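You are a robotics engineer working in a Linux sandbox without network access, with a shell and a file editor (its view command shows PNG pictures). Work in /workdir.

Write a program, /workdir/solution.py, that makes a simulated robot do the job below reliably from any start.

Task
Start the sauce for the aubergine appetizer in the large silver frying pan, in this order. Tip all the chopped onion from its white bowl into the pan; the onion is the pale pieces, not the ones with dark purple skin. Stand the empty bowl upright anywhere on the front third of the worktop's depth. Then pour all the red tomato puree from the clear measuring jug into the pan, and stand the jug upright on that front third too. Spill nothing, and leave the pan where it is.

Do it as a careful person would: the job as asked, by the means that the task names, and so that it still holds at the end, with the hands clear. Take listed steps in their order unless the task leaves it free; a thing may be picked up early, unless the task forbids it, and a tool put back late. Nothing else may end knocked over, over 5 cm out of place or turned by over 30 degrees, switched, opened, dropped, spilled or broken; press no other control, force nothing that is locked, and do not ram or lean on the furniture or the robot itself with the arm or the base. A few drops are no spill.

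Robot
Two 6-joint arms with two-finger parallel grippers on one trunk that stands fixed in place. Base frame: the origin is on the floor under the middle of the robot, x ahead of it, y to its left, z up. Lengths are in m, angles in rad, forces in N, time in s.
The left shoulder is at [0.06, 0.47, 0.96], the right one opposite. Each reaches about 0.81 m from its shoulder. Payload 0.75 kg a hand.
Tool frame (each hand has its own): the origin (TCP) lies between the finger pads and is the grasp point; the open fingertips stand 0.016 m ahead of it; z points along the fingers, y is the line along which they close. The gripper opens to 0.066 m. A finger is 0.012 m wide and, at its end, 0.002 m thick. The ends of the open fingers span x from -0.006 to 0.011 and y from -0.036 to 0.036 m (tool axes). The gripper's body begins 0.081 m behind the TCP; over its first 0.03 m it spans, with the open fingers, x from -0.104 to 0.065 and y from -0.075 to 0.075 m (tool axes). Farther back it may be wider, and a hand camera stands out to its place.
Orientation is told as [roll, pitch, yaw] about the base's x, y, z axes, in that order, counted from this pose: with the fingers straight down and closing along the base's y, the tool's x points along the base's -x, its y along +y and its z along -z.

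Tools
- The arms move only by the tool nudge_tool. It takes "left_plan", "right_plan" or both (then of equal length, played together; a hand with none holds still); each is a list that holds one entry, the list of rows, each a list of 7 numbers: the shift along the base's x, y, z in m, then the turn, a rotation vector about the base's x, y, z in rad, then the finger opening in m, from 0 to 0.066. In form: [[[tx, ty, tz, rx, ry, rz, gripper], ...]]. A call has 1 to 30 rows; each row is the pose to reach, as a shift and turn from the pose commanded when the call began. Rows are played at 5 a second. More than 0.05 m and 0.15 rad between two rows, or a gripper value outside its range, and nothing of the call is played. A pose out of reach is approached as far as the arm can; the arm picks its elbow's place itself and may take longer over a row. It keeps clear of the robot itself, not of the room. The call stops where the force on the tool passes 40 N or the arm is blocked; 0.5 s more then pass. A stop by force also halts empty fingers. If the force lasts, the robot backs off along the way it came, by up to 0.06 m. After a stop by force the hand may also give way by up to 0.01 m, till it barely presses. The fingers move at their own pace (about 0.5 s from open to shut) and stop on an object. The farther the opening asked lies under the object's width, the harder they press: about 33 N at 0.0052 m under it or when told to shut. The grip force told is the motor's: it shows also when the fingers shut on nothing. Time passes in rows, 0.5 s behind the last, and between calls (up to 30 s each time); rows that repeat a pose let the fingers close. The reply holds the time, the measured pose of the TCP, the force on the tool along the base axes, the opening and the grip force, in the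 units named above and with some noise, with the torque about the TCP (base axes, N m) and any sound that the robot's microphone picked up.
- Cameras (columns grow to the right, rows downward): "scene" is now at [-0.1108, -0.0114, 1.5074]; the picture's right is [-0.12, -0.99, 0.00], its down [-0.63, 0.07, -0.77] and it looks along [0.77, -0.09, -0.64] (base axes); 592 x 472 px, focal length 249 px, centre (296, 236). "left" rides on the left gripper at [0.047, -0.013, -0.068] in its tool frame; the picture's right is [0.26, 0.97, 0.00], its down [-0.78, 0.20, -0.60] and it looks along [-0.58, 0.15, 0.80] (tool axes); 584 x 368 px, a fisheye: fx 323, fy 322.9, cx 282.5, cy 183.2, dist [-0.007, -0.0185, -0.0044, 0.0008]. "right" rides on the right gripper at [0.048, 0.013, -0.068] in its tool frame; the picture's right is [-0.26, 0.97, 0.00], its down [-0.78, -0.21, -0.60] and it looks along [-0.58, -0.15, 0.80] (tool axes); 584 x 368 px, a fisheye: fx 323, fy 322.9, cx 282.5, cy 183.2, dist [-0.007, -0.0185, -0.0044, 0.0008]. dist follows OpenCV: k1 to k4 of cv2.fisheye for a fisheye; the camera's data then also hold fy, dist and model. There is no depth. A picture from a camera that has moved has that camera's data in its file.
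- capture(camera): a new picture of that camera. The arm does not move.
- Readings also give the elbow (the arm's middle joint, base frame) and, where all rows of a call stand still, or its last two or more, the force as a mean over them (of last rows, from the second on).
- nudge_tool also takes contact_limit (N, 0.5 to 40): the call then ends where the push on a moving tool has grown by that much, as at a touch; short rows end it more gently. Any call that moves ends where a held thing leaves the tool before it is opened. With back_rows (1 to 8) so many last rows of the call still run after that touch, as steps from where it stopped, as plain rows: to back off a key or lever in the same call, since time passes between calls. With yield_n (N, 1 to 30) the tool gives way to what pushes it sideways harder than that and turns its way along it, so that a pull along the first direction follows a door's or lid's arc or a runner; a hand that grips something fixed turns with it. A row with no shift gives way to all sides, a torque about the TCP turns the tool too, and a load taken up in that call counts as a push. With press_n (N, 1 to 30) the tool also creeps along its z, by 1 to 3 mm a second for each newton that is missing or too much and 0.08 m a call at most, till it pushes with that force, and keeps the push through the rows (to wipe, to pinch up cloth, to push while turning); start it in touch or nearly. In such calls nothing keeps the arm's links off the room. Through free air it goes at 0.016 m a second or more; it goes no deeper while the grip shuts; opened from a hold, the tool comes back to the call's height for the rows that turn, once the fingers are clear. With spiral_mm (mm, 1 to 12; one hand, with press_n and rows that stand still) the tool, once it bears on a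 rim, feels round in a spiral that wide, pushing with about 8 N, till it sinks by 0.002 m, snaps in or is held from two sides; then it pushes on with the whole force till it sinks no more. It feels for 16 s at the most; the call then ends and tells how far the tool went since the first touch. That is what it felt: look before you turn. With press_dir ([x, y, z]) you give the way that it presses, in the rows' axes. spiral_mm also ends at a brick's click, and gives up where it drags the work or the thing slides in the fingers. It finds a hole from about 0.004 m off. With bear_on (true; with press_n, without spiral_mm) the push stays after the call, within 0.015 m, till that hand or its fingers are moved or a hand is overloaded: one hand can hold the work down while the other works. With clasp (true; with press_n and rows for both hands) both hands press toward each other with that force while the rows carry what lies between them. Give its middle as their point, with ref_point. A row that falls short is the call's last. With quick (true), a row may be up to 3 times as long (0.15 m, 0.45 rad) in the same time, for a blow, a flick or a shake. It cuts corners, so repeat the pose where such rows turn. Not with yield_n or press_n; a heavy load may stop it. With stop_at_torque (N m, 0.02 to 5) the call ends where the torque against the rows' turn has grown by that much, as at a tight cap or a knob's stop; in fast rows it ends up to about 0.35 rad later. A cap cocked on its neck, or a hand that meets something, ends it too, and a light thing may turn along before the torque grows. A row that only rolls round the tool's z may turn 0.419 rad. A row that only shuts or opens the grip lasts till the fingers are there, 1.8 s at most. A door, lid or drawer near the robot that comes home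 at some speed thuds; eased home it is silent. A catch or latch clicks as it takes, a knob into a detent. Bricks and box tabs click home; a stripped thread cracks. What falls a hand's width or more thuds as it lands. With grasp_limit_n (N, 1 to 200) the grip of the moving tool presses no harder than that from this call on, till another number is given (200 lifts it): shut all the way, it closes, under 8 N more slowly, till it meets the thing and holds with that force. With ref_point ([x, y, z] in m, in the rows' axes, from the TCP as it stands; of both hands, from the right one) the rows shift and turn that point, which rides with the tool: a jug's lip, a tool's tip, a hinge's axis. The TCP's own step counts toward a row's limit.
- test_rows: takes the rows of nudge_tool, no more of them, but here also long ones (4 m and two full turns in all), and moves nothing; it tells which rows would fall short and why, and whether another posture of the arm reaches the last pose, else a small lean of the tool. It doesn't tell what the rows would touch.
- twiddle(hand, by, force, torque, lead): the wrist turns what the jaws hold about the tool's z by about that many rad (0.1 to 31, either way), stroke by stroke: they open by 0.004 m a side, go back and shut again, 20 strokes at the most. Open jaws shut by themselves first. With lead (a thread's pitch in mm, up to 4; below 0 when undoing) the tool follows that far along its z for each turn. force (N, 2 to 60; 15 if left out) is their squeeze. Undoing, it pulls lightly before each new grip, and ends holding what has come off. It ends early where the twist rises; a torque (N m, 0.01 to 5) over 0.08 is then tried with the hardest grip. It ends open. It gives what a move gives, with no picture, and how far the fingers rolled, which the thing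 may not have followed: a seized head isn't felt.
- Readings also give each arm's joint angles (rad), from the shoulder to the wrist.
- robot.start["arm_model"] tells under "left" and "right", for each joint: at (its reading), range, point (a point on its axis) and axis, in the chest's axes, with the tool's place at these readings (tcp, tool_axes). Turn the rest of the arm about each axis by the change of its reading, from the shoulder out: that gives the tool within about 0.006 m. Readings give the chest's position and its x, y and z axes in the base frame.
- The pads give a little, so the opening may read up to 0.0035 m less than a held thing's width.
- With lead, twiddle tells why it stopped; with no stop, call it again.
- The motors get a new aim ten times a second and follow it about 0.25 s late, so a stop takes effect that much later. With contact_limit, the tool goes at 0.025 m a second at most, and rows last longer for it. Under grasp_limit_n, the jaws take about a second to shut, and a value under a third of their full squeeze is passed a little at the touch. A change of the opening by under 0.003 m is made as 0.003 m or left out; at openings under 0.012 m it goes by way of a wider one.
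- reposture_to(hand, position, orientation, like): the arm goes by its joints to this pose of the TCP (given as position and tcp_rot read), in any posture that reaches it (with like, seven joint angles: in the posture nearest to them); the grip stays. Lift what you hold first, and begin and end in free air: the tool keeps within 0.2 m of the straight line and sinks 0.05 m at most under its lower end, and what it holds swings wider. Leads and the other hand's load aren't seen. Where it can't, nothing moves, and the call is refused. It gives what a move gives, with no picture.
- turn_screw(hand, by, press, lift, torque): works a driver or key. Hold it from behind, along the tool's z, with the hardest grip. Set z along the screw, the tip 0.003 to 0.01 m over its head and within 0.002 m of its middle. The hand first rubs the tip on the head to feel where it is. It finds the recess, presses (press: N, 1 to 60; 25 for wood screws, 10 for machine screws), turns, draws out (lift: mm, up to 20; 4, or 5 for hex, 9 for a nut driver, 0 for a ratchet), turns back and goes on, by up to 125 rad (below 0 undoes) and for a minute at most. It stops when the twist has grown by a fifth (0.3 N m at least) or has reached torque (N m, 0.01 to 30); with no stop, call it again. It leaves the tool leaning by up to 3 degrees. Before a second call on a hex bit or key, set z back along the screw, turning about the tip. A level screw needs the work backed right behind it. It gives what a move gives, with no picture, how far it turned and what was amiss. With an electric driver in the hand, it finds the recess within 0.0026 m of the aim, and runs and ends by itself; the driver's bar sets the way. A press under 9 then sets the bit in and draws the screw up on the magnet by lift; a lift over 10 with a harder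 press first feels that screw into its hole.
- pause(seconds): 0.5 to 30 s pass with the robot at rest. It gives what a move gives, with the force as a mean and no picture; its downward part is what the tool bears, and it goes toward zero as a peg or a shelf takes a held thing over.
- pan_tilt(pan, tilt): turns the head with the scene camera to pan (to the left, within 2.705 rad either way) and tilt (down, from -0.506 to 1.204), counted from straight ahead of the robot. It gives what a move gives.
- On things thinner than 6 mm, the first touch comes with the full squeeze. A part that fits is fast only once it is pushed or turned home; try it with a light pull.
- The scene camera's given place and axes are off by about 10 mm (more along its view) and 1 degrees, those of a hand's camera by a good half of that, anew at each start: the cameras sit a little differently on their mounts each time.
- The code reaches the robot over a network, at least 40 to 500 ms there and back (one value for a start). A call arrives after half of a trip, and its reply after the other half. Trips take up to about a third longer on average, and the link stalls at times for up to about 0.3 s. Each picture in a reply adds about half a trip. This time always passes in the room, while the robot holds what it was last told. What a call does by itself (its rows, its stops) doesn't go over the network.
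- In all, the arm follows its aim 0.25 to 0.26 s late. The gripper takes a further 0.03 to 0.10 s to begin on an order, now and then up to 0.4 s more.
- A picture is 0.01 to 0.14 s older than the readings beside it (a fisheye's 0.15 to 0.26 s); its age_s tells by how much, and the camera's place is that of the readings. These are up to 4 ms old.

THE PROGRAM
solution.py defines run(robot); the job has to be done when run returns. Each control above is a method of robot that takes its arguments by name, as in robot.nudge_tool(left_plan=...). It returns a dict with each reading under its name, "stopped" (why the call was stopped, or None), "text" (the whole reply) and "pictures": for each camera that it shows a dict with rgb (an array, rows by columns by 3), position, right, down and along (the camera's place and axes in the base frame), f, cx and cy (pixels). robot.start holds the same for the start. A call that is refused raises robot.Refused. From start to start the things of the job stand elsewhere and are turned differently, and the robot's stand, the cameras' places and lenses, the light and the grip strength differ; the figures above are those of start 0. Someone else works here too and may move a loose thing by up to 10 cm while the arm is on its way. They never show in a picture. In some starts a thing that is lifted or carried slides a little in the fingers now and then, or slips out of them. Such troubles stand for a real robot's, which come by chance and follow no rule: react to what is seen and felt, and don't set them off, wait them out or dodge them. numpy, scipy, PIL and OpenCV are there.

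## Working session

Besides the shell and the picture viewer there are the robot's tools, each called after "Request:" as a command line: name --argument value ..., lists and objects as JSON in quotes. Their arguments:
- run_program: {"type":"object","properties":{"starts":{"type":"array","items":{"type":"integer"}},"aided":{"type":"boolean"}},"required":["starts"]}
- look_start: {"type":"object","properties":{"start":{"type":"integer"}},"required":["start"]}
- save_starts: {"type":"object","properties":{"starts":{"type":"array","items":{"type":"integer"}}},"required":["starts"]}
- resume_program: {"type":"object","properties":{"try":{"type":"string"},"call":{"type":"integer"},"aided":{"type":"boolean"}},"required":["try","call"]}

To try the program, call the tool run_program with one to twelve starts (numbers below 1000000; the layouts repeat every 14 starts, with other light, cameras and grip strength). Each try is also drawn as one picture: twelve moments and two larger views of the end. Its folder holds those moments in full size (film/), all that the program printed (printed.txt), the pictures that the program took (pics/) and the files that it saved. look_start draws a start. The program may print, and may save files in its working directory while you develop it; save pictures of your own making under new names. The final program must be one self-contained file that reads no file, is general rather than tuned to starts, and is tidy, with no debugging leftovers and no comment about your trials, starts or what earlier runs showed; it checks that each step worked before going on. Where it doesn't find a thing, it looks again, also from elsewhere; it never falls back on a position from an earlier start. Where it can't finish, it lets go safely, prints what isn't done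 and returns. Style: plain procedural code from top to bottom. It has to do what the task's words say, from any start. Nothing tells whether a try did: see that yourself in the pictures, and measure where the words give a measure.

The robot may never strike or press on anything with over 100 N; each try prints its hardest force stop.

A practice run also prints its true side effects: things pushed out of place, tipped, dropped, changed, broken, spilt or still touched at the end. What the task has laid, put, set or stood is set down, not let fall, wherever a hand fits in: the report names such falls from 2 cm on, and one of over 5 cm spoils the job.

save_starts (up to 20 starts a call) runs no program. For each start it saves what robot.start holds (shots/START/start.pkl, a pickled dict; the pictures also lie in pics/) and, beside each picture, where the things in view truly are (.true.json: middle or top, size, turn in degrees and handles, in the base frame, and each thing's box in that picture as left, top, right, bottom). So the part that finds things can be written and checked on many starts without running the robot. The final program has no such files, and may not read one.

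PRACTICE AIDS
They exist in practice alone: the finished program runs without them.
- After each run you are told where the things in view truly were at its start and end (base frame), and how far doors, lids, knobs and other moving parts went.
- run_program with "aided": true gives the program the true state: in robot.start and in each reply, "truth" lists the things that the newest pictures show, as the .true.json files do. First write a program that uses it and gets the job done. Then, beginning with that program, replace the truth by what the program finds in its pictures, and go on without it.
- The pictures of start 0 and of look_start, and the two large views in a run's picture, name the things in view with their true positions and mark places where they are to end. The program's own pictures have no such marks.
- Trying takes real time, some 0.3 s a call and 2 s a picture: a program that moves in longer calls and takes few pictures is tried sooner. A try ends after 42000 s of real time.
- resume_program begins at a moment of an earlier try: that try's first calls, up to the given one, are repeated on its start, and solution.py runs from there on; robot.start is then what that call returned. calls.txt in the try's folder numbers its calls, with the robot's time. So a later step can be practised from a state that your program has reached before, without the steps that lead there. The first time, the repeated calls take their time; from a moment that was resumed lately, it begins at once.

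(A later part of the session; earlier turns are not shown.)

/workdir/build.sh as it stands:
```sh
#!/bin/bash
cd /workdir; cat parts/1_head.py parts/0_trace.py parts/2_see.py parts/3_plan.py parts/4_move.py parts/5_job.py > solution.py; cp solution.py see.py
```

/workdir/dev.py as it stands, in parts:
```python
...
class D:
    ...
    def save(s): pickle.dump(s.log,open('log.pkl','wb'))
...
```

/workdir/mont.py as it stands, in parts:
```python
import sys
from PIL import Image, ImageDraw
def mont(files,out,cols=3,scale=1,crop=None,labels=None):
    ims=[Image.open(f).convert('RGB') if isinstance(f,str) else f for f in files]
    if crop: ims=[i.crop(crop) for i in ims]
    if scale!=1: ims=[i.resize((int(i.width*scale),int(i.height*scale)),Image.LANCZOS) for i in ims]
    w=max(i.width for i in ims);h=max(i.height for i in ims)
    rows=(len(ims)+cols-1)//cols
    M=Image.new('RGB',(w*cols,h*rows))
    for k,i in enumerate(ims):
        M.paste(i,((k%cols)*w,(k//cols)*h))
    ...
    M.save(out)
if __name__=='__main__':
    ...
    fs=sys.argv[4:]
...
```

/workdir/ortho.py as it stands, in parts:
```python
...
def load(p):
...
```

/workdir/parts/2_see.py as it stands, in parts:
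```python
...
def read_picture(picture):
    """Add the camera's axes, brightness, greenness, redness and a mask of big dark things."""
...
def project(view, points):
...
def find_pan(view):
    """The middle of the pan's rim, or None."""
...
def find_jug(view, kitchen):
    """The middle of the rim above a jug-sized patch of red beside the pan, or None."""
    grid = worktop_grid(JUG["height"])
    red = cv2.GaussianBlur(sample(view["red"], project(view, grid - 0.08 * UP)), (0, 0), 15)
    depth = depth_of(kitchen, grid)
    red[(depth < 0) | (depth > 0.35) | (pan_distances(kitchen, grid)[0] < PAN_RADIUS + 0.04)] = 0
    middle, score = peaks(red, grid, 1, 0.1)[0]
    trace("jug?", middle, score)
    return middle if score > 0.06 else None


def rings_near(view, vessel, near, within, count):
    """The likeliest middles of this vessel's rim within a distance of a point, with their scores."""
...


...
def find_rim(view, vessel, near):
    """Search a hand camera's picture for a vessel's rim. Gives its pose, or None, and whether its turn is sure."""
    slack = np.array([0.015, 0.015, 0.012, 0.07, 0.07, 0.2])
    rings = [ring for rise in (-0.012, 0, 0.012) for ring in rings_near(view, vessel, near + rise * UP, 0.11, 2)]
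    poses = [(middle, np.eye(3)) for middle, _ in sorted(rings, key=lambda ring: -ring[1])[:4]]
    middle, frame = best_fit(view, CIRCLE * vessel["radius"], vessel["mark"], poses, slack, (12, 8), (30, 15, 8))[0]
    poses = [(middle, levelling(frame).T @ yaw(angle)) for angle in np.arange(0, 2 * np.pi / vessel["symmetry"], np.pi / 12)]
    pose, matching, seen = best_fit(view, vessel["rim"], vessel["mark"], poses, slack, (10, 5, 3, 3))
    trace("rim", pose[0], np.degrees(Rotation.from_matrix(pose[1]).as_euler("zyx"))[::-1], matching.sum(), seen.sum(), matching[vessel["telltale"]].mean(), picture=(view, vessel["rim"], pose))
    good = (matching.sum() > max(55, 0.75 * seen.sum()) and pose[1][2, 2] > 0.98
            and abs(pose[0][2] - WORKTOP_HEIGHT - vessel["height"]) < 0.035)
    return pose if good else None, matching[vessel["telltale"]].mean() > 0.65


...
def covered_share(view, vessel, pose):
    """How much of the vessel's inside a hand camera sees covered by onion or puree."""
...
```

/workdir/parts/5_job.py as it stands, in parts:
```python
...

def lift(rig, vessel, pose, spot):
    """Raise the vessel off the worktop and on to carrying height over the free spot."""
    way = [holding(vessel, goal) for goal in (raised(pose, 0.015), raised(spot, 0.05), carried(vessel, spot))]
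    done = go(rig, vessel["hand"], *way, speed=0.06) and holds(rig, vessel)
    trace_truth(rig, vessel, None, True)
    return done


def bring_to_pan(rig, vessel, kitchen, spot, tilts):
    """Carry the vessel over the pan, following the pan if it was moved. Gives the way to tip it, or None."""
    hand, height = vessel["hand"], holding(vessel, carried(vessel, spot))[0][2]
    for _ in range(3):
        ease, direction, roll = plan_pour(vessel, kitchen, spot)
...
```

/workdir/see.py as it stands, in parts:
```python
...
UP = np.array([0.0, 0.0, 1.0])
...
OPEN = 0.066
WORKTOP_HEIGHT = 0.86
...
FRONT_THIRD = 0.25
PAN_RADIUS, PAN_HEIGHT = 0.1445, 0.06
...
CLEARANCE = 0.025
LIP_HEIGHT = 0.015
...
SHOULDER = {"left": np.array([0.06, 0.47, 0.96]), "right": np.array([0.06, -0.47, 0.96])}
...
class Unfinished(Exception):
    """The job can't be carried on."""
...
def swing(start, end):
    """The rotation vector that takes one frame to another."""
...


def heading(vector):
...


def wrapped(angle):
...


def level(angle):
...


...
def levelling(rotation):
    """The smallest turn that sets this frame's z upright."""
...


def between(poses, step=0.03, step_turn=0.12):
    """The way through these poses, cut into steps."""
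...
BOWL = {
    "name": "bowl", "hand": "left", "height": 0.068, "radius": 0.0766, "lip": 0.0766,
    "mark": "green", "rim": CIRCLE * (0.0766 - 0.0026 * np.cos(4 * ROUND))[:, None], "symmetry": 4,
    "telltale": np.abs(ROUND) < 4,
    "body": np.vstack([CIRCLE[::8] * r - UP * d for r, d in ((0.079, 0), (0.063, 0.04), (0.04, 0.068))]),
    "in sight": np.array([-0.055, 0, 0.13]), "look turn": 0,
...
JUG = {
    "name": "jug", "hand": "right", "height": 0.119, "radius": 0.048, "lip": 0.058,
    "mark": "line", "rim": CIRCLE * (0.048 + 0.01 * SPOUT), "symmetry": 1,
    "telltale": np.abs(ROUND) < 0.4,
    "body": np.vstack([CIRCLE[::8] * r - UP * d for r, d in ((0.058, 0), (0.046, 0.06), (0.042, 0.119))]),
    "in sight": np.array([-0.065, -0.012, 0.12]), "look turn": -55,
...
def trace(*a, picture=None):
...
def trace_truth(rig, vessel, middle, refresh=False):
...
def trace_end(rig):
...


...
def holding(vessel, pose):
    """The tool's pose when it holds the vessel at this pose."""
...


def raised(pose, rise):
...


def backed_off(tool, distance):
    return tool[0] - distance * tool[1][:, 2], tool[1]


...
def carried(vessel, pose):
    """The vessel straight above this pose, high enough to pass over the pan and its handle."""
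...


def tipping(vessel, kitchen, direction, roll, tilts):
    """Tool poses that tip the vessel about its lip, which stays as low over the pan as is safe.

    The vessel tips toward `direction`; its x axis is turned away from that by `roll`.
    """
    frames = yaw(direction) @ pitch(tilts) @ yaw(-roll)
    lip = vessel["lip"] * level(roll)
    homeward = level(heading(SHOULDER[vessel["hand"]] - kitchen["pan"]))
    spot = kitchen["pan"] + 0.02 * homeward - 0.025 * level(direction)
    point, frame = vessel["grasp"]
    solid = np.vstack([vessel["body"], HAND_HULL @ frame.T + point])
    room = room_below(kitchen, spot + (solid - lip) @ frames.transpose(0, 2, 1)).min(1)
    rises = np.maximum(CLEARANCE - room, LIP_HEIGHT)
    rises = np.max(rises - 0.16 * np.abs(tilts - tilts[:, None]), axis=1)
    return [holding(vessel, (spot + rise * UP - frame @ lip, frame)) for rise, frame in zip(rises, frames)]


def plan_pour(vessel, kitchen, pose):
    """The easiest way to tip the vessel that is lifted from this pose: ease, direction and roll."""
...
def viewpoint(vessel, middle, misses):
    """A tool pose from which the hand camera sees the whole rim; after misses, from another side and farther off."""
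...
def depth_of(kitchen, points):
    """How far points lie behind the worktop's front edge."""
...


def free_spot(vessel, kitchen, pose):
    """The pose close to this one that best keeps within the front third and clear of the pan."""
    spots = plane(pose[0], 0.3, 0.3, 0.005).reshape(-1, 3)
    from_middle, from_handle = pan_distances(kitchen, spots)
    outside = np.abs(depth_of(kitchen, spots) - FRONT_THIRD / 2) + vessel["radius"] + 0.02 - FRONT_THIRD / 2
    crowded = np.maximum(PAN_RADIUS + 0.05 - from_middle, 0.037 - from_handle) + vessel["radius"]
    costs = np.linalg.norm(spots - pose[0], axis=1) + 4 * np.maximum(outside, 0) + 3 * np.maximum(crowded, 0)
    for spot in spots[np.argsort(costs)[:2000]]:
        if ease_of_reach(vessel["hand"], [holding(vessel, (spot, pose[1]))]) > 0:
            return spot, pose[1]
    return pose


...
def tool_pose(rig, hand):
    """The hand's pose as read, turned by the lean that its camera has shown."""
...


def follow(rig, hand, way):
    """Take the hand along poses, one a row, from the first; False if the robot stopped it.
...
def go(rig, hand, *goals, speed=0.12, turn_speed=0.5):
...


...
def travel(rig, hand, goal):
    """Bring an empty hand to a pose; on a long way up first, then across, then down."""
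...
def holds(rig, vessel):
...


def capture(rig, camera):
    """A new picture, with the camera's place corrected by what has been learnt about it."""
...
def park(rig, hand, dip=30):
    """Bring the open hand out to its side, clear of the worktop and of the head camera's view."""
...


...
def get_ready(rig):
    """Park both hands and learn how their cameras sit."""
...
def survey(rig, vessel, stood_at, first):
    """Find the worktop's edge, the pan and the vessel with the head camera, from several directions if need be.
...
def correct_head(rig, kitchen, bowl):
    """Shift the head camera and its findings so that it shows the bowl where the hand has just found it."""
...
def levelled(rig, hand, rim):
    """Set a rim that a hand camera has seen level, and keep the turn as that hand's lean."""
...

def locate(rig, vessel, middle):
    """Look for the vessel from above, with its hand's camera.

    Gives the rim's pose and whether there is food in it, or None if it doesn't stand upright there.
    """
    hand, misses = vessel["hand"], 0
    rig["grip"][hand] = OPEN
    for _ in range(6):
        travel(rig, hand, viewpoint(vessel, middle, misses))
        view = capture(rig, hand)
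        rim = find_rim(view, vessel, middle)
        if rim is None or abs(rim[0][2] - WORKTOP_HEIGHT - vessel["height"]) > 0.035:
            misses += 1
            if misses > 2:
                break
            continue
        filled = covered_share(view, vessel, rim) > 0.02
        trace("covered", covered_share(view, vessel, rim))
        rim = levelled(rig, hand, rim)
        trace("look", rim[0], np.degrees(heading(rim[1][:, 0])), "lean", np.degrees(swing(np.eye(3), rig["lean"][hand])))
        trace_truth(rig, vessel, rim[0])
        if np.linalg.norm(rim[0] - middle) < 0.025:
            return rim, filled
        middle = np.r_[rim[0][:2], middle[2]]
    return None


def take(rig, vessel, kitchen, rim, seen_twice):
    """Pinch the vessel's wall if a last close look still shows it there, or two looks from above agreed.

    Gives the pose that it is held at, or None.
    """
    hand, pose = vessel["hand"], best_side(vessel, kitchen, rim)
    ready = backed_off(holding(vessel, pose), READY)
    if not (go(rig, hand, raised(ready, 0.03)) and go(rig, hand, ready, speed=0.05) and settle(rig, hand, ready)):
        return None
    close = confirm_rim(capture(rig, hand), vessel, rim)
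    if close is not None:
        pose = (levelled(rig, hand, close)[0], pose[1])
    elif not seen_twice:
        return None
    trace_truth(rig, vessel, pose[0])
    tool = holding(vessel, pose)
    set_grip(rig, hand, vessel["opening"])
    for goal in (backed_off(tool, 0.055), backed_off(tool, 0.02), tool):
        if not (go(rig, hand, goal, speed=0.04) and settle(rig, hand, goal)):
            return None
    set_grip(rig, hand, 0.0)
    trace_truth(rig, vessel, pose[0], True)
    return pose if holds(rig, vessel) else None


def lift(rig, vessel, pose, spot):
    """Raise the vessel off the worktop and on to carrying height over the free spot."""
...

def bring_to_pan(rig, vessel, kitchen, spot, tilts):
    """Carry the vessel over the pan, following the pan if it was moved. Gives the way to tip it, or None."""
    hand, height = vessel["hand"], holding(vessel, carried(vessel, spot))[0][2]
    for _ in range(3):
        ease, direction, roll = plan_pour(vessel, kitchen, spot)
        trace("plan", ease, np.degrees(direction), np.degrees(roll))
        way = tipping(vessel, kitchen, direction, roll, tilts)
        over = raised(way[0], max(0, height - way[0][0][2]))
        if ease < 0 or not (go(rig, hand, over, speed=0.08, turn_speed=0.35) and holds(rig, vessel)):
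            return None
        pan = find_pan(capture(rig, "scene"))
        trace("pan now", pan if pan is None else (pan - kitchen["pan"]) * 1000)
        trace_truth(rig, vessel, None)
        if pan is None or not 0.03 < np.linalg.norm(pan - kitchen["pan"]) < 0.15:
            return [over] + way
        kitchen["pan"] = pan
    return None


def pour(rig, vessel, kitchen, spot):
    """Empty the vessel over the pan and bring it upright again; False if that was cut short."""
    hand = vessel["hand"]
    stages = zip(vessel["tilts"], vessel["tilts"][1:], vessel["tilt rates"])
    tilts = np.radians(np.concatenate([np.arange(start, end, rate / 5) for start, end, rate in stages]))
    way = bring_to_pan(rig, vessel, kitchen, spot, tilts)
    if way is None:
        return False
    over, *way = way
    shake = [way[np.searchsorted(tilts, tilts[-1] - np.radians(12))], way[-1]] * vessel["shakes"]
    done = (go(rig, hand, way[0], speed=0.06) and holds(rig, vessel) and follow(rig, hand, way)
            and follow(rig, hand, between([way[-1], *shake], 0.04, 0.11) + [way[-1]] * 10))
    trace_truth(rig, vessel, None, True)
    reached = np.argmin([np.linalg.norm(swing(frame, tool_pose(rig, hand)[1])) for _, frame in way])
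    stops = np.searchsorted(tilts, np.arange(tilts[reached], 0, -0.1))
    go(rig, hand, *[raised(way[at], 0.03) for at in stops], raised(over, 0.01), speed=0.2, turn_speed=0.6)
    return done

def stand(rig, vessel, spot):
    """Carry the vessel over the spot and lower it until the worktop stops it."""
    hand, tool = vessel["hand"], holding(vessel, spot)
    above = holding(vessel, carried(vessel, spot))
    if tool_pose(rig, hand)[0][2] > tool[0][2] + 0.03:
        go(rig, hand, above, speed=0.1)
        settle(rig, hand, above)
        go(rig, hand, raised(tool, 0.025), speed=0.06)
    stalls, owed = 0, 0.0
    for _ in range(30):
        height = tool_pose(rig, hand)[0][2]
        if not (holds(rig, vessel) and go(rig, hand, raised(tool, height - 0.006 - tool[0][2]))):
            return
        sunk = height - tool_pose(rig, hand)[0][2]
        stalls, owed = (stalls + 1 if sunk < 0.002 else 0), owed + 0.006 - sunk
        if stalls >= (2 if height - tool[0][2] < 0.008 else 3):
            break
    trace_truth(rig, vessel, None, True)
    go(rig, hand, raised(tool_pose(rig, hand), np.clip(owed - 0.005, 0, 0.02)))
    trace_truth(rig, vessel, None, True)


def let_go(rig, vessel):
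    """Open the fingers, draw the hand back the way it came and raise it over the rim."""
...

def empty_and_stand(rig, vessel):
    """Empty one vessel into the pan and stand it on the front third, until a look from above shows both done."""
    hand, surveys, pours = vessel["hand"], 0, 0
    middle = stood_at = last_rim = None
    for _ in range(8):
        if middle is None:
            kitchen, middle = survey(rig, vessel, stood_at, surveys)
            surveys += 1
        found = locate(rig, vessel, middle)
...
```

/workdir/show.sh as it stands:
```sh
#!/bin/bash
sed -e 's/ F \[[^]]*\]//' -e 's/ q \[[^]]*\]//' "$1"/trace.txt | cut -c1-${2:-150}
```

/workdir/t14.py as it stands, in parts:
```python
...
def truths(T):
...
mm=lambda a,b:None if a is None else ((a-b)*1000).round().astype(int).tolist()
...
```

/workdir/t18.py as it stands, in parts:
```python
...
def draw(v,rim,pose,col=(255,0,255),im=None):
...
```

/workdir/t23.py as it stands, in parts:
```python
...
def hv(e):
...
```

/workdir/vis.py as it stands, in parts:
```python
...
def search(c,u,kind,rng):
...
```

```bash
cd /workdir && python3 - <<'E'
p='parts/2_see.py'; s=open(p).read()
s=s.replace('''    return middle if score > 0.06 else None
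''','''    return rings_near(view, JUG, middle, 0.05, 1)[0][0] if score > 0.06 else None
''')
open(p,'w').write(s)
p='parts/3_plan.py'; s=open(p).read()
s=s.replace('''    """Tool poses that tip the vessel about its lip, which stays as low over the pan as is safe.
''','''    """Tool poses that tip the vessel about its lip, from carrying height to as low over the pan as is safe.
''')
s=s.replace('''    rises = np.maximum(CLEARANCE - room, LIP_HEIGHT)
''','''    clearance = np.interp(tilts, [0, np.pi / 4], [vessel["carry"] - PAN_HEIGHT, CLEARANCE])
    rises = np.maximum(clearance - room, LIP_HEIGHT)
''')
s=s.replace('''def free_spot(''','''def overhang(vessel, kitchen, middles):
    """How far the vessel reaches out of the front third when it stands here; below 0 it is inside."""
    return np.abs(depth_of(kitchen, middles) - FRONT_THIRD / 2) + vessel["radius"] - FRONT_THIRD / 2


def free_spot(''')
s=s.replace('''    outside = np.abs(depth_of(kitchen, spots) - FRONT_THIRD / 2) + vessel["radius"] + 0.02 - FRONT_THIRD / 2
''','''    outside = overhang(vessel, kitchen, spots) + 0.02
''')
open(p,'w').write(s)
p='parts/5_job.py'; s=open(p).read()
i=s.index("def locate"); j=s.index("def take")
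s=s[:i]+'''def locate(rig, vessel, middle):
    """Look for the vessel from above with its hand's camera, from other sides if need be.

    Gives the rim's pose and whether there is food in it, or None if it doesn't stand upright there.
    """
    hand, misses, found = vessel["hand"], 0, None
    rig["grip"][hand] = OPEN
    for _ in range(6):
        goal = viewpoint(vessel, middle, misses)
        travel(rig, hand, goal)
        if np.linalg.norm(goal[0] - tool_pose(rig, hand)[0]) > 0.008:
            go(rig, hand, goal)
        view = capture(rig, hand)
        rim, sure = find_rim(view, vessel, middle)
        if rim is not None:
            share = covered_share(view, vessel, rim)
            rim = levelled(rig, hand, rim)
            trace("look", rim[0], np.degrees(heading(rim[1][:, 0])), "lean", np.degrees(swing(np.eye(3), rig["lean"][hand])), "covered", share)
            trace_truth(rig, vessel, rim[0])
            found, off, middle = (rim, share > 0.02), np.linalg.norm((rim[0] - middle)[:2]), standing(vessel, rim[0])
            if off > 0.025:
                continue
            if sure:
                break
        misses += 1
        if misses > 2:
            break
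    return found


'''+s[j:]
i=s.index("def bring_to_pan"); j=s.index("def stand(")
s=s[:i]+'''def bring_to_pan(rig, vessel, kitchen, spot, tilts):
    """Carry the vessel over the pan, following the pan if it was moved. Gives the way to tip it, or None."""
    for _ in range(3):
        ease, direction, roll = plan_pour(vessel, kitchen, spot)
        trace("plan", ease, np.degrees(direction), np.degrees(roll))
        way = tipping(vessel, kitchen, direction, roll, tilts)
        if ease < 0 or not (go(rig, vessel["hand"], way[0], speed=0.08, turn_speed=0.35) and holds(rig, vessel)):
            return None
        pan = find_pan(capture(rig, "scene"))
        trace("pan now", pan if pan is None else (pan - kitchen["pan"]) * 1000)
        trace_truth(rig, vessel, None)
        if pan is None or not 0.03 < np.linalg.norm(pan - kitchen["pan"]) < 0.15:
            return way
        kitchen["pan"] = pan
    return None


def pour(rig, vessel, kitchen, spot):
    """Empty the vessel over the pan and bring it upright again; False if that was cut short."""
    hand = vessel["hand"]
    stages = zip(vessel["tilts"], vessel["tilts"][1:], vessel["tilt rates"])
    tilts = np.radians(np.concatenate([np.arange(start, end, rate / 5) for start, end, rate in stages]))
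    way = bring_to_pan(rig, vessel, kitchen, spot, tilts)
    if way is None:
        return False
    shake = [way[np.searchsorted(tilts, tilts[-1] - np.radians(12))], way[-1]] * vessel["shakes"]
    done = follow(rig, hand, way) and follow(rig, hand, between([way[-1], *shake], 0.04, 0.11) + [way[-1]] * 10)
    trace_truth(rig, vessel, None, True)
    reached = np.argmin([np.linalg.norm(swing(frame, tool_pose(rig, hand)[1])) for _, frame in way])
    stops = np.searchsorted(tilts, np.arange(tilts[reached], 0, -0.1))
    go(rig, hand, *[raised(way[at], 0.03) for at in stops], raised(way[0], 0.02), speed=0.2, turn_speed=0.6)
    return done


'''+s[j:]
i=s.index("def empty_and_stand")
s=s[:i]+'''def empty_and_stand(rig, vessel, stood_at=None):
    """Empty a vessel into the pan and stand it on the front third, until a look from above shows both done.

    stood_at is the last known place of a vessel that is emptied already. Gives the place where it stands.
    """
    hand, surveys, pours = vessel["hand"], 0, int(stood_at is not None)
    middle = last_rim = None
    for _ in range(8):
        if middle is None:
            kitchen, middle = survey(rig, vessel, stood_at, surveys)
            surveys += 1
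        found = locate(rig, vessel, middle)
        if found is None:
            middle = None
            park(rig, hand)
            continue
        rim, filled = found
        middle, emptied = standing(vessel, rim[0]), pours > 0 and not filled
        if emptied and overhang(vessel, kitchen, middle) < 0:
            park(rig, hand)
            return middle
        if pours > 2 and not emptied:
            raise Unfinished("some food stays in the %s" % vessel["name"])
        if vessel is BOWL and pours == 0:
            correct_head(rig, kitchen, middle)
        seen_twice = last_rim is not None and np.linalg.norm(rim[0] - last_rim[0]) < 0.01
        pose, last_rim = take(rig, vessel, kitchen, rim, seen_twice), rim
        if pose is not None:
            last_rim, spot = None, free_spot(vessel, kitchen, pose)
            if lift(rig, vessel, pose, spot) and not emptied and pour(rig, vessel, kitchen, spot):
                pours += 1
            if holds(rig, vessel):
                spot = free_spot(vessel, kitchen, spot)
                stand(rig, vessel, spot)
                middle = standing(vessel, spot[0])
            stood_at = middle if pours else None
        if rig["grip"][hand] < OPEN:
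            let_go(rig, vessel)
    raise Unfinished("the %s could not be emptied and stood down" % vessel["name"])


def check_places(rig, places):
    """With the hands clear, see that both vessels still stand where they were put; see to one that doesn't."""
    for _ in range(3):
        view = capture(rig, "scene")
        moved = [vessel for vessel, place in zip((BOWL, JUG), places)
                 if np.linalg.norm(rings_near(view, vessel, place, 0.14, 1)[0][0] - place) > 0.03]
        trace("places", *[(rings_near(view, vessel, place, 0.14, 1)[0][0] - place) * 1000 for vessel, place in zip((BOWL, JUG), places)])
        if not moved:
            return
        for vessel in moved:
            places[vessel is JUG] = empty_and_stand(rig, vessel, places[vessel is JUG])


def run(robot):
    rig = {"robot": robot, "reading": robot.start, "grip": {"left": OPEN, "right": OPEN},
           "lean": {"left": np.eye(3), "right": np.eye(3)}, "mount": {}, "head shift": np.zeros(3)}
    steps, places = ["onion tipped and bowl stood", "puree poured and jug stood", "last check"], []
    try:
        get_ready(rig)
        for vessel in (BOWL, JUG):
            places.append(empty_and_stand(rig, vessel))
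        check_places(rig, places)
        print("Done: onion and puree are in the pan; bowl and jug stand on the front third.")
    except (Unfinished, robot.Refused) as reason:
        print("Not done: %s (%s)." % ("; ".join(steps[len(places):]), reason))
        for hand in SHOULDER:
            if rig["grip"][hand] > 0:
                park(rig, hand)
    trace_end(rig)
'''
open(p,'w').write(s)
p='parts/3_plan.py'; s=open(p).read()
s=s.replace('''def backed_off(''','''def standing(vessel, point):
    """The middle of the vessel's rim when it stands on the worktop under this point."""
    return np.array([point[0], point[1], WORKTOP_HEIGHT + vessel["height"]])


def backed_off(''')
open(p,'w').write(s)
E
./build.sh; python3 t9.py | cut -c1-70; cat > t25.py <<'E'
from t23 import *
import see
def tr(*a,picture=None):
    if a[0]=='rim': print(' ',*[np.round(x,2) for x in a[3:]],end='')
see.trace=tr
for f,sel in (('runs/012_start14',slice(1,None)),('runs/012_start17',slice(1,4)),('runs/012_start21',slice(1,4)),('runs/011_start35',slice(-2,-1)),('runs/011_start28',slice(-2,-1))):
    for e in [e for e in pickle.load(open(f+'/log.pkl','rb')) if e['camera']=='right'][sel]:
        v,tool=hv(e); t=e['truth']['tomato jug']; y=np.radians(t['yaw']+180); T=np.array(t['centre'])+.059*UP+.011*level(y)
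        if tool[0][2]<1.03: continue
        t0=time.time(); p,sure=find_rim(v,JUG,T+[.03,-.03,0]); print('',f[-2:],sure,p and (mm(tool[0]+levelling(p[1])@(p[0]-tool[0]),T),round(np.degrees(wrapped(heading(p[1][:,0])-y))),round(float(covered_share(v,JUG,p)),3)),round(time.time()-t0,1))
E
python3 t25.py
```

```text
0.45 0 bowl side -120 az -45 ease 1.3 dir -138 roll -30 t0.5 ['az-23 d
0.45 0 jug side 43 az -44 ease 2.1 dir 138 roll 30 t0.3 ['az-31 dip80 
0.45 -0.05 bowl side -80 az -5 ease 0.7 dir -116 roll -30 t0.5 ['az-29
0.45 -0.05 jug side 43 az -44 ease 2.0 dir 138 roll 30 t0.3 ['az-36 di
0.5 0 bowl side -70 az 5 ease 0.9 dir -111 roll -30 t0.6 ['az-21 dip80
0.5 0 jug side 43 az -44 ease 1.5 dir 132 roll 30 t0.3 ['az-18 dip80 e
0.5 -0.05 bowl side -80 az -5 ease 0.6 dir -122 roll -30 t0.6 ['az-26 
0.5 -0.05 jug side 43 az -44 ease 2.2 dir 132 roll 30 t0.3 ['az-38 dip
0.55 0 bowl side -100 az -25 ease 0.7 dir -118 roll -30 t0.5 ['az-19 d
0.55 0 jug side 43 az -44 ease 0.6 dir 132 roll 30 t0.2 ['az-20 dip72 
0.55 -0.05 bowl side -110 az -35 ease 1.1 dir -133 roll -30 t0.5 ['az-
0.55 -0.05 jug side 43 az -44 ease 1.3 dir 132 roll 30 t0.2 ['az-9 dip
  118 120 1.0 14 True ([0, 8, -1], 3, 0.652) 1.3
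  120 120 1.0 14 True ([-4, 8, 0], 3, 0.641) 1.2
  119 120 1.0 14 True ([-2, 10, 3], 3, 0.818) 1.2
  100 101 0.0 14 False ([-9, 6, 6], 5, 0.005) 1.2
  90 93 0.2 14 False ([-5, 8, 5], 6, 0.007) 1.2
  94 99 0.67 14 True ([-5, 10, 7], -94, 0.006) 1.2
  109 120 0.93 14 True ([-4, 7, 3], 1, 0.005) 1.1
  120 120 1.0 17 True ([5, 11, 2], 7, 0.745) 1.2
  120 120 1.0 17 True ([0, 13, 2], 7, 0.711) 1.1
  119 120 1.0 17 True ([1, 15, 3], 4, 0.755) 1.1
  76 120 0.93 21 True None 1.2
  106 106 0.27 21 False ([-1, 5, 1], 2, 0.726) 1.1
  120 120 1.0 21 True ([-3, 6, 0], 4, 0.705) 1.2
  103 110 0.33 35 False ([1, 3, 1], 2, 0.736) 1.2
```

```bash
cd /workdir && cat > t26.py <<'E'
from t23 import *
import see
from t18 import draw,mont,Image
ims=[]
def tr(*a,picture=None):
    if picture: ims.append(Image.fromarray(draw(*picture)))
see.trace=tr
for e in [e for e in pickle.load(open('runs/012_start21/log.pkl','rb')) if e['camera']=='right'][1:3]:
    v,tool=hv(e); t=e['truth']['tomato jug']; y=np.radians(t['yaw']+180); T=np.array(t['centre'])+.059*UP+.011*level(y)
    find_rim(v,JUG,T+[.03,-.03,0]); print([[(mm(p,T),round(float(s),2)) for p,s in rings_near(v,JUG,T+r*UP+[.03,-.03,0],.11,2)] for r in (-.012,0,.012)])
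mont(ims,'v/m.png',2,1)
E
python3 t26.py
```

```text
[[([2, 30, -12], 0.26), ([-76, -26, -12], 0.24)], [([-14, 16, 0], 0.33), ([102, -56, 0], 0.22)], [([-34, -2, 12], 0.36), ([-8, -68, 12], 0.22)]]
[[([18, -16, -12], 0.34), ([48, -106, -12], 0.19)], [([6, -6, 0], 0.37), ([54, -90, 0], 0.18)], [([-6, 2, 12], 0.4), ([120, -72, 12], 0.17)]]
```

View /workdir/v/m.png

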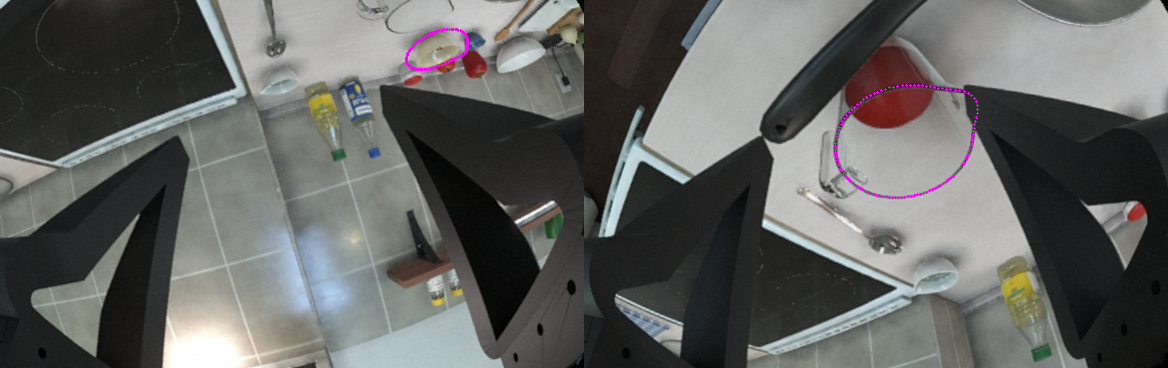

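```bash
cd /workdir && sed -i 's/\["telltale"\]\].mean() > 0.65/["telltale"]].mean() > 0.75/' parts/2_see.py && ./build.sh && python3 -c "import see" && cat > brief.py <<'E'
import sys,re
for d in sys.argv[1:]:
    print('==',d[5:]); out=[]; w=''
    for l in open(d+'/trace.txt'):
        m=re.search(r'w (0\.\d+) (\d+)',l)
        if l.startswith('t') and m:
            w='w%.1f/%s'%(float(m[1])*1000,m[2])
            if 'stopped' in l or 'sound' in l: out.append('\n !!'+l[:8]+l[m.end():].strip()[:110]+'\n')
        elif 'TRUE' in l:
            t=re.search(r'tilt (\d+) \[([\d.]+)',l); e=re.search(r"'ERR', (\[.*\])",l)
            out.append(('E'+e[1].replace('.0','').replace(' ','') if e else '')+('' if w.startswith('w6') and float(w[1:].split('/')[0])>60 else 't%s z%s %s'%(t[1],t[2][1:],w))+';')
        elif '. look' in l: out.append('look(c%s)'%l.split()[-1])
        elif '. confirm' in l: out.append('conf(%s/%s)'%tuple(l.split()[-2:]))
        elif '. survey' in l: out.append('\n survey')
        elif '. plan' in l: out.append('plan(%.1f)'%float(l.split()[2]))
        elif '. pan now' in l: out.append('pan'+re.sub(r'\.\d+| ','',l[12:].strip()))
        elif '. places' in l: out.append('places'+re.sub(r'\.\d+| ','',l[11:].strip()))
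    print(*out)
E
```

```text
(no output)
```

Request:
run_program --starts '[17,21,32,34,37]' --aided true

```text
start 17: the program ran to its end; ended at 157 s after 98 calls; force stops 0; side effects: none; picture: runs/014_start17/film.png
truly, at the start (base frame, m): onion bowl middle [0.567, 0.223, 0.895], turned 7.0 degrees; frying pan middle [0.5, -0.153, 0.905], turned -90.0 degrees; worktop top [0.532, 0.214, 0.86], turned -90.0 degrees; tomato jug middle [0.565, -0.332, 0.92], turned -90.0 degrees
truly, at the end (base frame, m): onion bowl middle [0.567, 0.227, 0.895], turned 16.0 degrees; frying pan middle [0.5, -0.153, 0.905], turned -90.0 degrees; worktop top [0.532, 0.214, 0.86], turned -90.0 degrees; tomato jug middle [0.585, -0.329, 0.92], turned -100.0 degrees; oven temperature knob middle [0.382, -0.657, 0.811], turned to 0.0 degrees (shut 0.0, open 250.0); aubergine bowl middle [0.53, 0.75, 0.903], turned -90.0 degrees; oven mode knob middle [0.382, -0.772, 0.811], turned to 0.0 degrees (shut 0.0, open 120.0)
truly, parts that move: oven temperature knob turns from 0 (shut) to 250 (open) degrees: 0 at the start, 0 to 0 on the way, 0 at the end; oven mode knob turns from 0 (shut) to 120 (open) degrees: 0 at the start, 0 to 0 on the way, 0 at the end; kitchen scale tare button slides from 0 (shut) to 2 (open) mm: -0 at the start, -0 to -0 on the way, -0 at the end; top narrow drawer slides from 0 (shut) to 380 (open) mm: 0 at the start, 0 to 0 on the way, 0 at the end; second narrow drawer slides from 0 (shut) to 380 (open) mm: 0 at the start, 0 to 0 on the way, 0 at the end
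Done: onion and puree are in the pan; bowl and jug stand on the front third.

start 21: the program ran to its end; ended at 214 s after 137 calls; force stops 0; side effects: none; picture: runs/014_start21/film.png
truly, at the start (base frame, m): onion bowl middle [0.618, 0.218, 0.895], turned 3.0 degrees; frying pan middle [0.55, -0.153, 0.905], turned -90.0 degrees; worktop top [0.582, 0.214, 0.86], turned -90.0 degrees; tomato jug middle [0.615, -0.332, 0.92], turned -90.0 degrees
truly, at the end (base frame, m): onion bowl middle [0.582, 0.22, 0.895], turned -5.0 degrees; frying pan middle [0.549, -0.153, 0.905], turned -90.0 degrees; worktop top [0.582, 0.214, 0.86], turned -90.0 degrees; tomato jug middle [0.613, -0.327, 0.92], turned -97.0 degrees; oven temperature knob middle [0.432, -0.657, 0.811], turned to 0.0 degrees (shut 0.0, open 250.0); aubergine bowl middle [0.58, 0.75, 0.903], turned -90.0 degrees; oven mode knob middle [0.432, -0.772, 0.811], turned to 0.0 degrees (shut 0.0, open 120.0)
truly, parts that move: oven temperature knob turns from 0 (shut) to 250 (open) degrees: 0 at the start, 0 to 0 on the way, 0 at the end; oven mode knob turns from 0 (shut) to 120 (open) degrees: 0 at the start, 0 to 0 on the way, 0 at the end; kitchen scale tare button slides from 0 (shut) to 2 (open) mm: -0 at the start, -0 to -0 on the way, -0 at the end; top narrow drawer slides from 0 (shut) to 380 (open) mm: 0 at the start, 0 to 0 on the way, 0 at the end; second narrow drawer slides from 0 (shut) to 380 (open) mm: 0 at the start, 0 to 0 on the way, 0 at the end
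Done: onion and puree are in the pan; bowl and jug stand on the front third.

start 32: the program ran to its end; ended at 198 s after 102 calls; force stops 0; side effects: none; picture: runs/014_start32/film.png
truly, at the start (base frame, m): onion bowl middle [0.514, 0.268, 0.895], turned -41.0 degrees; frying pan middle [0.5, -0.103, 0.905], turned -90.0 degrees; tomato jug middle [0.565, -0.282, 0.92], turned -90.0 degrees
truly, at the end (base frame, m): onion bowl middle [0.508, 0.266, 0.895], turned -46.0 degrees; frying pan middle [0.499, -0.103, 0.905], turned -90.0 degrees; worktop top [0.532, 0.264, 0.86], turned -90.0 degrees; tomato jug middle [0.575, -0.279, 0.92], turned -97.0 degrees; oven temperature knob middle [0.382, -0.607, 0.811], turned to 0.0 degrees (shut 0.0, open 250.0); oven mode knob middle [0.382, -0.722, 0.811], turned to 0.0 degrees (shut 0.0, open 120.0); aubergine bowl middle [0.53, 0.8, 0.903], turned -90.0 degrees
truly, parts that move: oven temperature knob turns from 0 (shut) to 250 (open) degrees: 0 at the start, 0 to 0 on the way, 0 at the end; oven mode knob turns from 0 (shut) to 120 (open) degrees: 0 at the start, 0 to 0 on the way, 0 at the end; kitchen scale tare button slides from 0 (shut) to 2 (open) mm: -0 at the start, -0 to -0 on the way, -0 at the end; top narrow drawer slides from 0 (shut) to 380 (open) mm: 0 at the start, 0 to 0 on the way, 0 at the end; second narrow drawer slides from 0 (shut) to 380 (open) mm: 0 at the start, 0 to 0 on the way, 0 at the end
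Done: onion and puree are in the pan; bowl and jug stand on the front third.

start 34: the program ran to its end; ended at 165 s after 105 calls; force stops 0; side effects: none; picture: runs/014_start34/film.png
truly, at the start (base frame, m): onion bowl middle [0.556, 0.26, 0.895], turned -172.0 degrees; frying pan middle [0.5, -0.103, 0.905], turned -90.0 degrees; worktop top [0.532, 0.264, 0.86], turned -90.0 degrees; tomato jug middle [0.565, -0.282, 0.92], turned -90.0 degrees
truly, at the end (base frame, m): onion bowl middle [0.557, 0.268, 0.895], turned -166.0 degrees; frying pan middle [0.498, -0.103, 0.905], turned -91.0 degrees; worktop top [0.532, 0.264, 0.86], turned -90.0 degrees; tomato jug middle [0.572, -0.273, 0.92], turned -95.0 degrees; oven temperature knob middle [0.382, -0.607, 0.811], turned to 0.0 degrees (shut 0.0, open 250.0); oven mode knob middle [0.382, -0.722, 0.811], turned to 0.0 degrees (shut 0.0, open 120.0); aubergine bowl middle [0.53, 0.8, 0.903], turned -90.0 degrees
truly, parts that move: oven temperature knob turns from 0 (shut) to 250 (open) degrees: 0 at the start, 0 to 0 on the way, 0 at the end; oven mode knob turns from 0 (shut) to 120 (open) degrees: 0 at the start, 0 to 0 on the way, 0 at the end; kitchen scale tare button slides from 0 (shut) to 2 (open) mm: -0 at the start, -0 to -0 on the way, -0 at the end; top narrow drawer slides from 0 (shut) to 380 (open) mm: 0 at the start, 0 to 0 on the way, 0 at the end; second narrow drawer slides from 0 (shut) to 380 (open) mm: 0 at the start, 0 to 0 on the way, 0 at the end
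Done: onion and puree are in the pan; bowl and jug stand on the front third.

start 37: the program ran to its end; ended at 215 s after 135 calls; force stops 0; side effects: none; picture: runs/014_start37/film.png
truly, at the start (base frame, m): onion bowl middle [0.462, 0.236, 0.895], turned 75.0 degrees; frying pan middle [0.45, -0.153, 0.905], turned -90.0 degrees; worktop top [0.482, 0.214, 0.86], turned -90.0 degrees; tomato jug middle [0.515, -0.332, 0.92], turned -90.0 degrees; aubergine bowl middle [0.48, 0.75, 0.903], turned -90.0 degrees
truly, at the end (base frame, m): onion bowl middle [0.46, 0.24, 0.895], turned 82.0 degrees; frying pan middle [0.449, -0.153, 0.905], turned -90.0 degrees; worktop top [0.482, 0.214, 0.86], turned -90.0 degrees; tomato jug middle [0.511, -0.325, 0.92], turned -108.0 degrees; aubergine bowl middle [0.48, 0.75, 0.903], turned -90.0 degrees; oven temperature knob middle [0.332, -0.657, 0.811], turned to 0.0 degrees (shut 0.0, open 250.0); garlic bulb middle [0.69, 0.49, 0.908], turned -90.0 degrees; aubergine middle [0.685, 0.649, 0.923], turned -98.0 degrees; oven mode knob middle [0.332, -0.772, 0.811], turned to 0.0 degrees (shut 0.0, open 120.0); tablespoon middle [0.65, -0.5, 0.869], turned 0.0 degrees
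truly, parts that move: oven temperature knob turns from 0 (shut) to 250 (open) degrees: 0 at the start, 0 to 0 on the way, 0 at the end; oven mode knob turns from 0 (shut) to 120 (open) degrees: 0 at the start, 0 to 0 on the way, 0 at the end; kitchen scale tare button slides from 0 (shut) to 2 (open) mm: -0 at the start, -0 to -0 on the way, -0 at the end; top narrow drawer slides from 0 (shut) to 380 (open) mm: 0 at the start, 0 to 0 on the way, 0 at the end; second narrow drawer slides from 0 (shut) to 380 (open) mm: 0 at the start, 0 to 0 on the way, 0 at the end
Done: onion and puree are in the pan; bowl and jug stand on the front third.
```

```bash
cd /workdir && python3 brief.py runs/014_*
```

```text
== 014_start17

 survey look(c0.515) E[-4,-12,0]; conf(60/80) E[-5,-5,-2]; E[-7,-6,-2]t0 z.859 w4.9/22; t8 z.919 w4.6/22; plan(0.7) pan[-0,-2,0] t6 z.976 w4.6/22; t127 z.942 w4.2/22; t2 z.857 w4.9/22; t4 z.857 w5.3/22; look(c0.0) E[-4,-8,-1]; 
 survey look(c0.756) E[4,9,1]; conf(74/82) E[-3,2,-4]; E[-4,-7,-6]t3 z.859 w7.3/22; t2 z.955 w7.0/22; plan(2.1) pan[-1,2,0] t5 z.987 w6.6/22; t114 z.954 w6.3/22; t10 z.857 w5.3/22; t10 z.858 w5.3/22; look(c0.0) E[3,10,-3]; places[-2,-4,0][0,-12,0]
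== 014_start21

 survey look(c0.519) E[-0,3,-3]; look(c0.516) E[-3,2,3]; conf(61/72) E[5,9,5]; E[8,7,4]t2 z.858 w5.4/33; t6 z.913 w5.4/33; plan(0.9) panNone t11 z.968 w5.4/33; t130 z.942 w4.4/33; t1 z.858 w4.8/32; t0 z.86 w4.8/34; look(c0.0) E[-2,2,-1]; look(c0.0) E[-3,3,3]; 
 survey look(c0.669) E[-3,5,-0]; look(c0.702) E[-1,7,-0]; conf(83/99) E[2,8,10]; E[3,1,7]t6 z.856 w6.5/33; t1 z.942 w6.1/33; plan(1.5) pan[-0,0,0] t9 z.001 w6.1/33; t116 z.945 w5.4/33; t11 z.856 w4.1/33; t9 z.857 w4.4/33; look(c0.0) E[-1,5,-0]; places[-4,0,0][-6,-32,0] 
 survey look(c0.0) E[-1,4,2]; look(c0.0) E[1,7,0]; places[-4,0,0][-8,-34,0] 
 survey look(c0.0) E[-1,5,2]; look(c0.0) E[0,6,-0]; places[-2,0,0][-6,-32,0] 
 survey look(c0.0) E[-1,5,2]; look(c0.0) E[1,6,0];
== 014_start32

 survey look(c0.535) E[-0,0,2]; conf(61/77) E[-1,2,-0]; E[3,3,-1]t2 z.857 w4.4/26; t12 z.908 w4.8/26; plan(0.9) panNone t10 z.957 w4.8/26; t127 z.935 w4.0/26; t4 z.856 w4.4/25; t2 z.858 w4.6/26; look(c0.0) E[-1,0,2]; 
 survey look(c0.711) E[-2,-0,0]; look(c0.655) E[-2,-1,-1]; conf(84/103) E[3,2,6]; E[6,-5,4]t4 z.859 w7.0/26; t4 z.952 w6.6/26; plan(1.4) pan[-0,-0,0] t6 z.986 w6.6/27; t118 z.967 w5.9/26; t8 z.858 w5.9/26; t6 z.858 w5.9/26; look(c0.0) E[-1,-1,1]; places[4,0,0][12,-16,0]
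== 014_start34

 survey look(c0.532) E[2,-1,-1]; look(c0.516) E[-1,-5,-0]; conf(45/62) E[2,-9,2]; E[0,-12,2]t1 z.859 w4.0/30; t6 z.919 w4.0/30; plan(0.9) panNone t4 z.975 w4.0/30; t127 z.937 w3.2/30; t0 z.86 w3.4/30; t0 z.86 w3.6/30; look(c0.0) E[1,-2,-1]; 
 survey look(c0.567) E[-4,2,0]; look(c0.502) E[-3,2,3]; conf(88/102) E[-4,17,15]; E[-0,12,13]t3 z.859 w6.4/30; t2 z.945 w6.4/30; plan(1.6) panNone t6 z.975 w6.4/30; t119 z.962 w6.0/30; t6 z.859 w6.0/30; t6 z.859 w6.0/30; look(c0.0) E[-3,2,2]; places[0,-2,0][6,-24,0]
== 014_start37

 survey look(c0.505) E[-1,-6,2]; look(c0.495) E[-3,-5,3]; conf(74/76) E[6,9,-0]; E[4,5,-1]t2 z.858 w5.1/22; t11 z.906 w6.0/22; plan(1.5) panNone t16 z.928 w6.2/22; t127 z.941 w4.1/22; t0 z.86 w4.1/22; t0 z.86 w3.9/23; look(c0.0) E[-1,-5,1]; 
 survey look(c0.638) E[-2,7,1]; look(c0.48) E[-4,8,3]; conf(73/86) E[-3,13,2]; E[-1,9,0]t3 z.859 w7.1/22; t0 z.949 w6.9/22; plan(1.9) pan[423,657,0] t8 z.988 w6.9/22; t118 z.978 w6.2/22; t6 z.857 w6.2/23; t6 z.856 w6.2/22; look(c0.0) E[-2,8,2]; places[-10,0,0][14,-38,0] 
 survey look(c0.0) E[-2,8,2]; look(c0.0) E[-2,8,3]; places[-2,0,0][20,-42,0] 
 survey look(c0.0) E[-1,7,2]; look(c0.0) E[-3,7,4]; places[-4,0,0][20,-40,0] 
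 survey look(c0.0) E[-2,8,2]; look(c0.0) E[-2,8,3];
```

```bash
cd /workdir && cat > pan.py <<'E'
import pickle,sys,numpy as np
for d in sys.argv[1:]:
    last=None; L=pickle.load(open(d+'/log.pkl','rb')); prev=None
    for e in L:
        t=e['truth'].get('frying pan')
        if t:
            c=(t['centre'][:2],t['yaw'])
            if last and c!=last: print(d[-7:],'between',prev['reading']['clock'],'and',e['reading']['clock'],last,'->',c,'right',np.round(prev['reading']['right_position'],3),prev['grip']['right'],np.round(e['reading']['right_position'],3),e['grip']['right'])
            last=c
        if e['camera']=='scene' or t is None or 1: prev=e
E
python3 pan.py runs/014_*; ./show.sh runs/014_start34 110 | grep -E "^t.* r " | sed -n 2,36p
```

```text
start21 between 112.1 and 115.1 ([0.55, -0.153], -90.0) -> ([0.549, -0.153], -90.0) right [ 0.591 -0.348  0.973] 0.0 [ 0.596 -0.345  1.055] 0.0
start32 between 115.4 and 127.2 ([0.5, -0.103], -90.0) -> ([0.499, -0.103], -90.0) right [ 0.494 -0.273  1.014] 0.066 [ 0.538 -0.302  0.971] 0.0
start34 between 95.5 and 104.8 ([0.5, -0.103], -90.0) -> ([0.499, -0.103], -91.0) right [ 0.493 -0.27   1.019] 0.066 [ 0.534 -0.288  0.98 ] 0.0
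start34 between 104.8 and 107.7 ([0.499, -0.103], -91.0) -> ([0.498, -0.103], -91.0) right [ 0.534 -0.288  0.98 ] 0.0 [ 0.551 -0.286  1.07 ] 0.0
start37 between 110.3 and 113.8 ([0.45, -0.153], -90.0) -> ([0.449, -0.153], -90.0) right [ 0.483 -0.343  0.969] 0.0 [ 0.501 -0.337  1.06 ] 0.0
t86.2 r [ 0.496 -0.251  1.085] err [ 2 -2 -1] [-1  0  0] w 0.066 0 
t88.8 r [ 0.469 -0.237  1.09 ] err [  3   5 -12] [1 1 0] w 0.066 0 
t89.6 r [ 0.466 -0.241  1.096] err [ 0  0 -6] [0 0 0] w 0.066 0 
t93.7 r [ 0.491 -0.272  1.069] err [-4 -2 21] [-2  0 -1] w 0.066 0 
t95.5 r [ 0.493 -0.27   1.019] err [-1  0  1] [ 0  0 -1] w 0.066 0 
t97.8 r [ 0.493 -0.271  1.018] err [ 0  0 -2] [0 0 0] w 0.034 0 
t98.8 r [ 0.499 -0.265  1.016] err [-3 -2 -3] [-1  0  0] w 0.034 0 
t99.5 r [ 0.503 -0.262  1.018] err [ 1  0 -1] [0 0 0] w 0.034 0 
t101.1 r [ 0.522 -0.274  0.998] err [1 3 4] [1 0 0] w 0.034 0 
t101.9 r [ 0.522 -0.277  0.994] err [1 0 0] [0 0 0] w 0.034 0 
t103.1 r [ 0.534 -0.288  0.98 ] err [ 1 -2  0] [0 0 0] w 0.034 0 
t104.8 r [ 0.534 -0.288  0.98 ] err [1 0 0] [0 0 0] w 0.0064 30 
t107.7 r [ 0.551 -0.286  1.07 ] err [ -1   0 -20] [-1  2  1] w 0.0064 30 
t111.3 r [ 0.559 -0.131  1.093] err [0 0 3] [ 5  1 -1] w 0.0064 30 
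t117.1 r [ 0.542 -0.111  1.08 ] err [ 2 -1 10] [0 1 6] w 0.0064 30 
t122.7 r [ 0.515 -0.087  1.042] err [ 0 -4 -3] [-3  3  0] w 0.0062 30 
t128.2 r [ 0.471 -0.032  1.077] err [-1  5  1] [ 0  0 -1] w 0.006 30 
t130.8 r [ 0.473 -0.034  1.073] err [ 2  2 -3] [0 0 0] w 0.006 30 
t136.6 r [ 0.559 -0.13   1.097] err [  0   1 -13] [-4  4 -2] w 0.006 30 
t139.2 r [ 0.552 -0.285  1.101] err [ 0  1 11] [-3  3  0] w 0.006 30 
t140.1 r [ 0.555 -0.286  1.081] err [ 2  1 -9] [-1  1 -1] w 0.006 30 
t140.9 r [ 0.553 -0.286  1.09 ] err [0 0 0] [0 0 0] w 0.006 30 
t143.1 r [ 0.547 -0.291  1.019] err [-5 -4 13] [ 1 -1  0] w 0.006 30 
t143.9 r [ 0.55  -0.288  1.016] err [-2 -2  3] [0 0 0] w 0.006 30 
t144.7 r [ 0.552 -0.287  1.01 ] err [0 0 0] [0 0 0] w 0.006 30 
t145.4 r [ 0.553 -0.286  1.007] err [0 0 3] [0 0 0] w 0.006 30 
t146.2 r [ 0.554 -0.286  1.003] err [1 0 2] [0 0 0] w 0.006 30 
t147.0 r [ 0.553 -0.286  0.997] err [1 1 0] [0 0 0] w 0.006 30 
t147.9 r [ 0.552 -0.287  0.992] err [-1  0  1] [0 0 0] w 0.006 30 
t148.9 r [ 0.553 -0.286  0.985] err [1 1 0] [0 0 0] w 0.006 31 
t149.7 r [ 0.553 -0.287  0.981] err [1 0 2] [0 0 0] w 0.006 30 
t150.4 r [ 0.553 -0.286  0.981] err [1 0 6] [ 0 -1  0] w 0.006 30 
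t151.2 r [ 0.553 -0.286  0.981] err [1 0 6] [ 0 -1  0] w 0.006 30 
t152.1 r [ 0.552 -0.287  0.981] err [ -2  -1 -17] [0 1 0] w 0.006 30 
t153.7 r [ 0.55  -0.288  0.98 ] err [-2 -1 -1] [0 1 0] w 0.034 0 
```

```bash
cd /workdir && python3 - <<'E'
p='parts/5_job.py'; s=open(p).read()
i=s.index("def lift("); j=s.index("def bring_to_pan")
s=s[:i]+'''def lift(rig, vessel, pose, spot):
    """Raise the vessel to carrying height over the free spot, edging toward that spot from the first."""
    hand, above = vessel["hand"], holding(vessel, carried(vessel, spot))
    aloft = holding(vessel, (pose[0] + np.clip(spot[0] - pose[0], -0.012, 0.012) + 0.025 * UP, pose[1]))
    done = go(rig, hand, aloft, above, speed=0.06) and holds(rig, vessel)
    if done and tool_pose(rig, hand)[0][2] < above[0][2] - 0.008:
        done = go(rig, hand, above, speed=0.06) and holds(rig, vessel)
    trace_truth(rig, vessel, None, True)
    return done


'''+s[j:]
i=s.index("def check_places"); j=s.index("def run(")
s=s[:i]+'''def check_places(rig, places):
    """With the hands clear, see that both vessels are still on the front third; see to one that isn't."""
    for _ in range(2):
        in_place = True
        for index, vessel in enumerate((BOWL, JUG)):
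            kitchen, seen = survey(rig, vessel, places[index], 0)
            trace("places", (seen - places[index]) * 1000, overhang(vessel, kitchen, seen) * 1000)
            if overhang(vessel, kitchen, seen) > 0:
                places[index], in_place = empty_and_stand(rig, vessel, places[index]), False
        if in_place:
            return


'''+s[j:]
open(p,'w').write(s)
E
./build.sh; cat > ends.py <<'E'
import sys,pickle
from t23 import *
from mont import mont
from PIL import Image
ims=[];lab=[]
for d in sys.argv[1:]:
    L=pickle.load(open(d+'/log.pkl','rb'))
    l=[e for e in L if e['camera']=='left'][-1]; r=[e for e in L if e['camera']=='right'][-1]; s=[e for e in L if e['camera']=='scene'][-1]
    v=read_picture(s['picture']); c=project(v,truths(s['truth'])[0]).round().astype(int)
    ims+=[Image.fromarray(l['picture']['rgb']).crop((130,0,450,240)),Image.fromarray(r['picture']['rgb']).crop((130,0,450,240)),Image.fromarray(v['rgb']).crop((c[0]-120,c[1]-60,c[0]+120,c[1]+50)).resize((524,240),Image.LANCZOS)]
W=Image.new('RGB',(1164,240*len(ims)//3))
for k,i in enumerate(ims): W.paste(i,(320*(k%3),240*(k//3)))
W.save('v/m.png')
E
python3 ends.py runs/014_start{17,32,37}
```

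```text
(no output)
```

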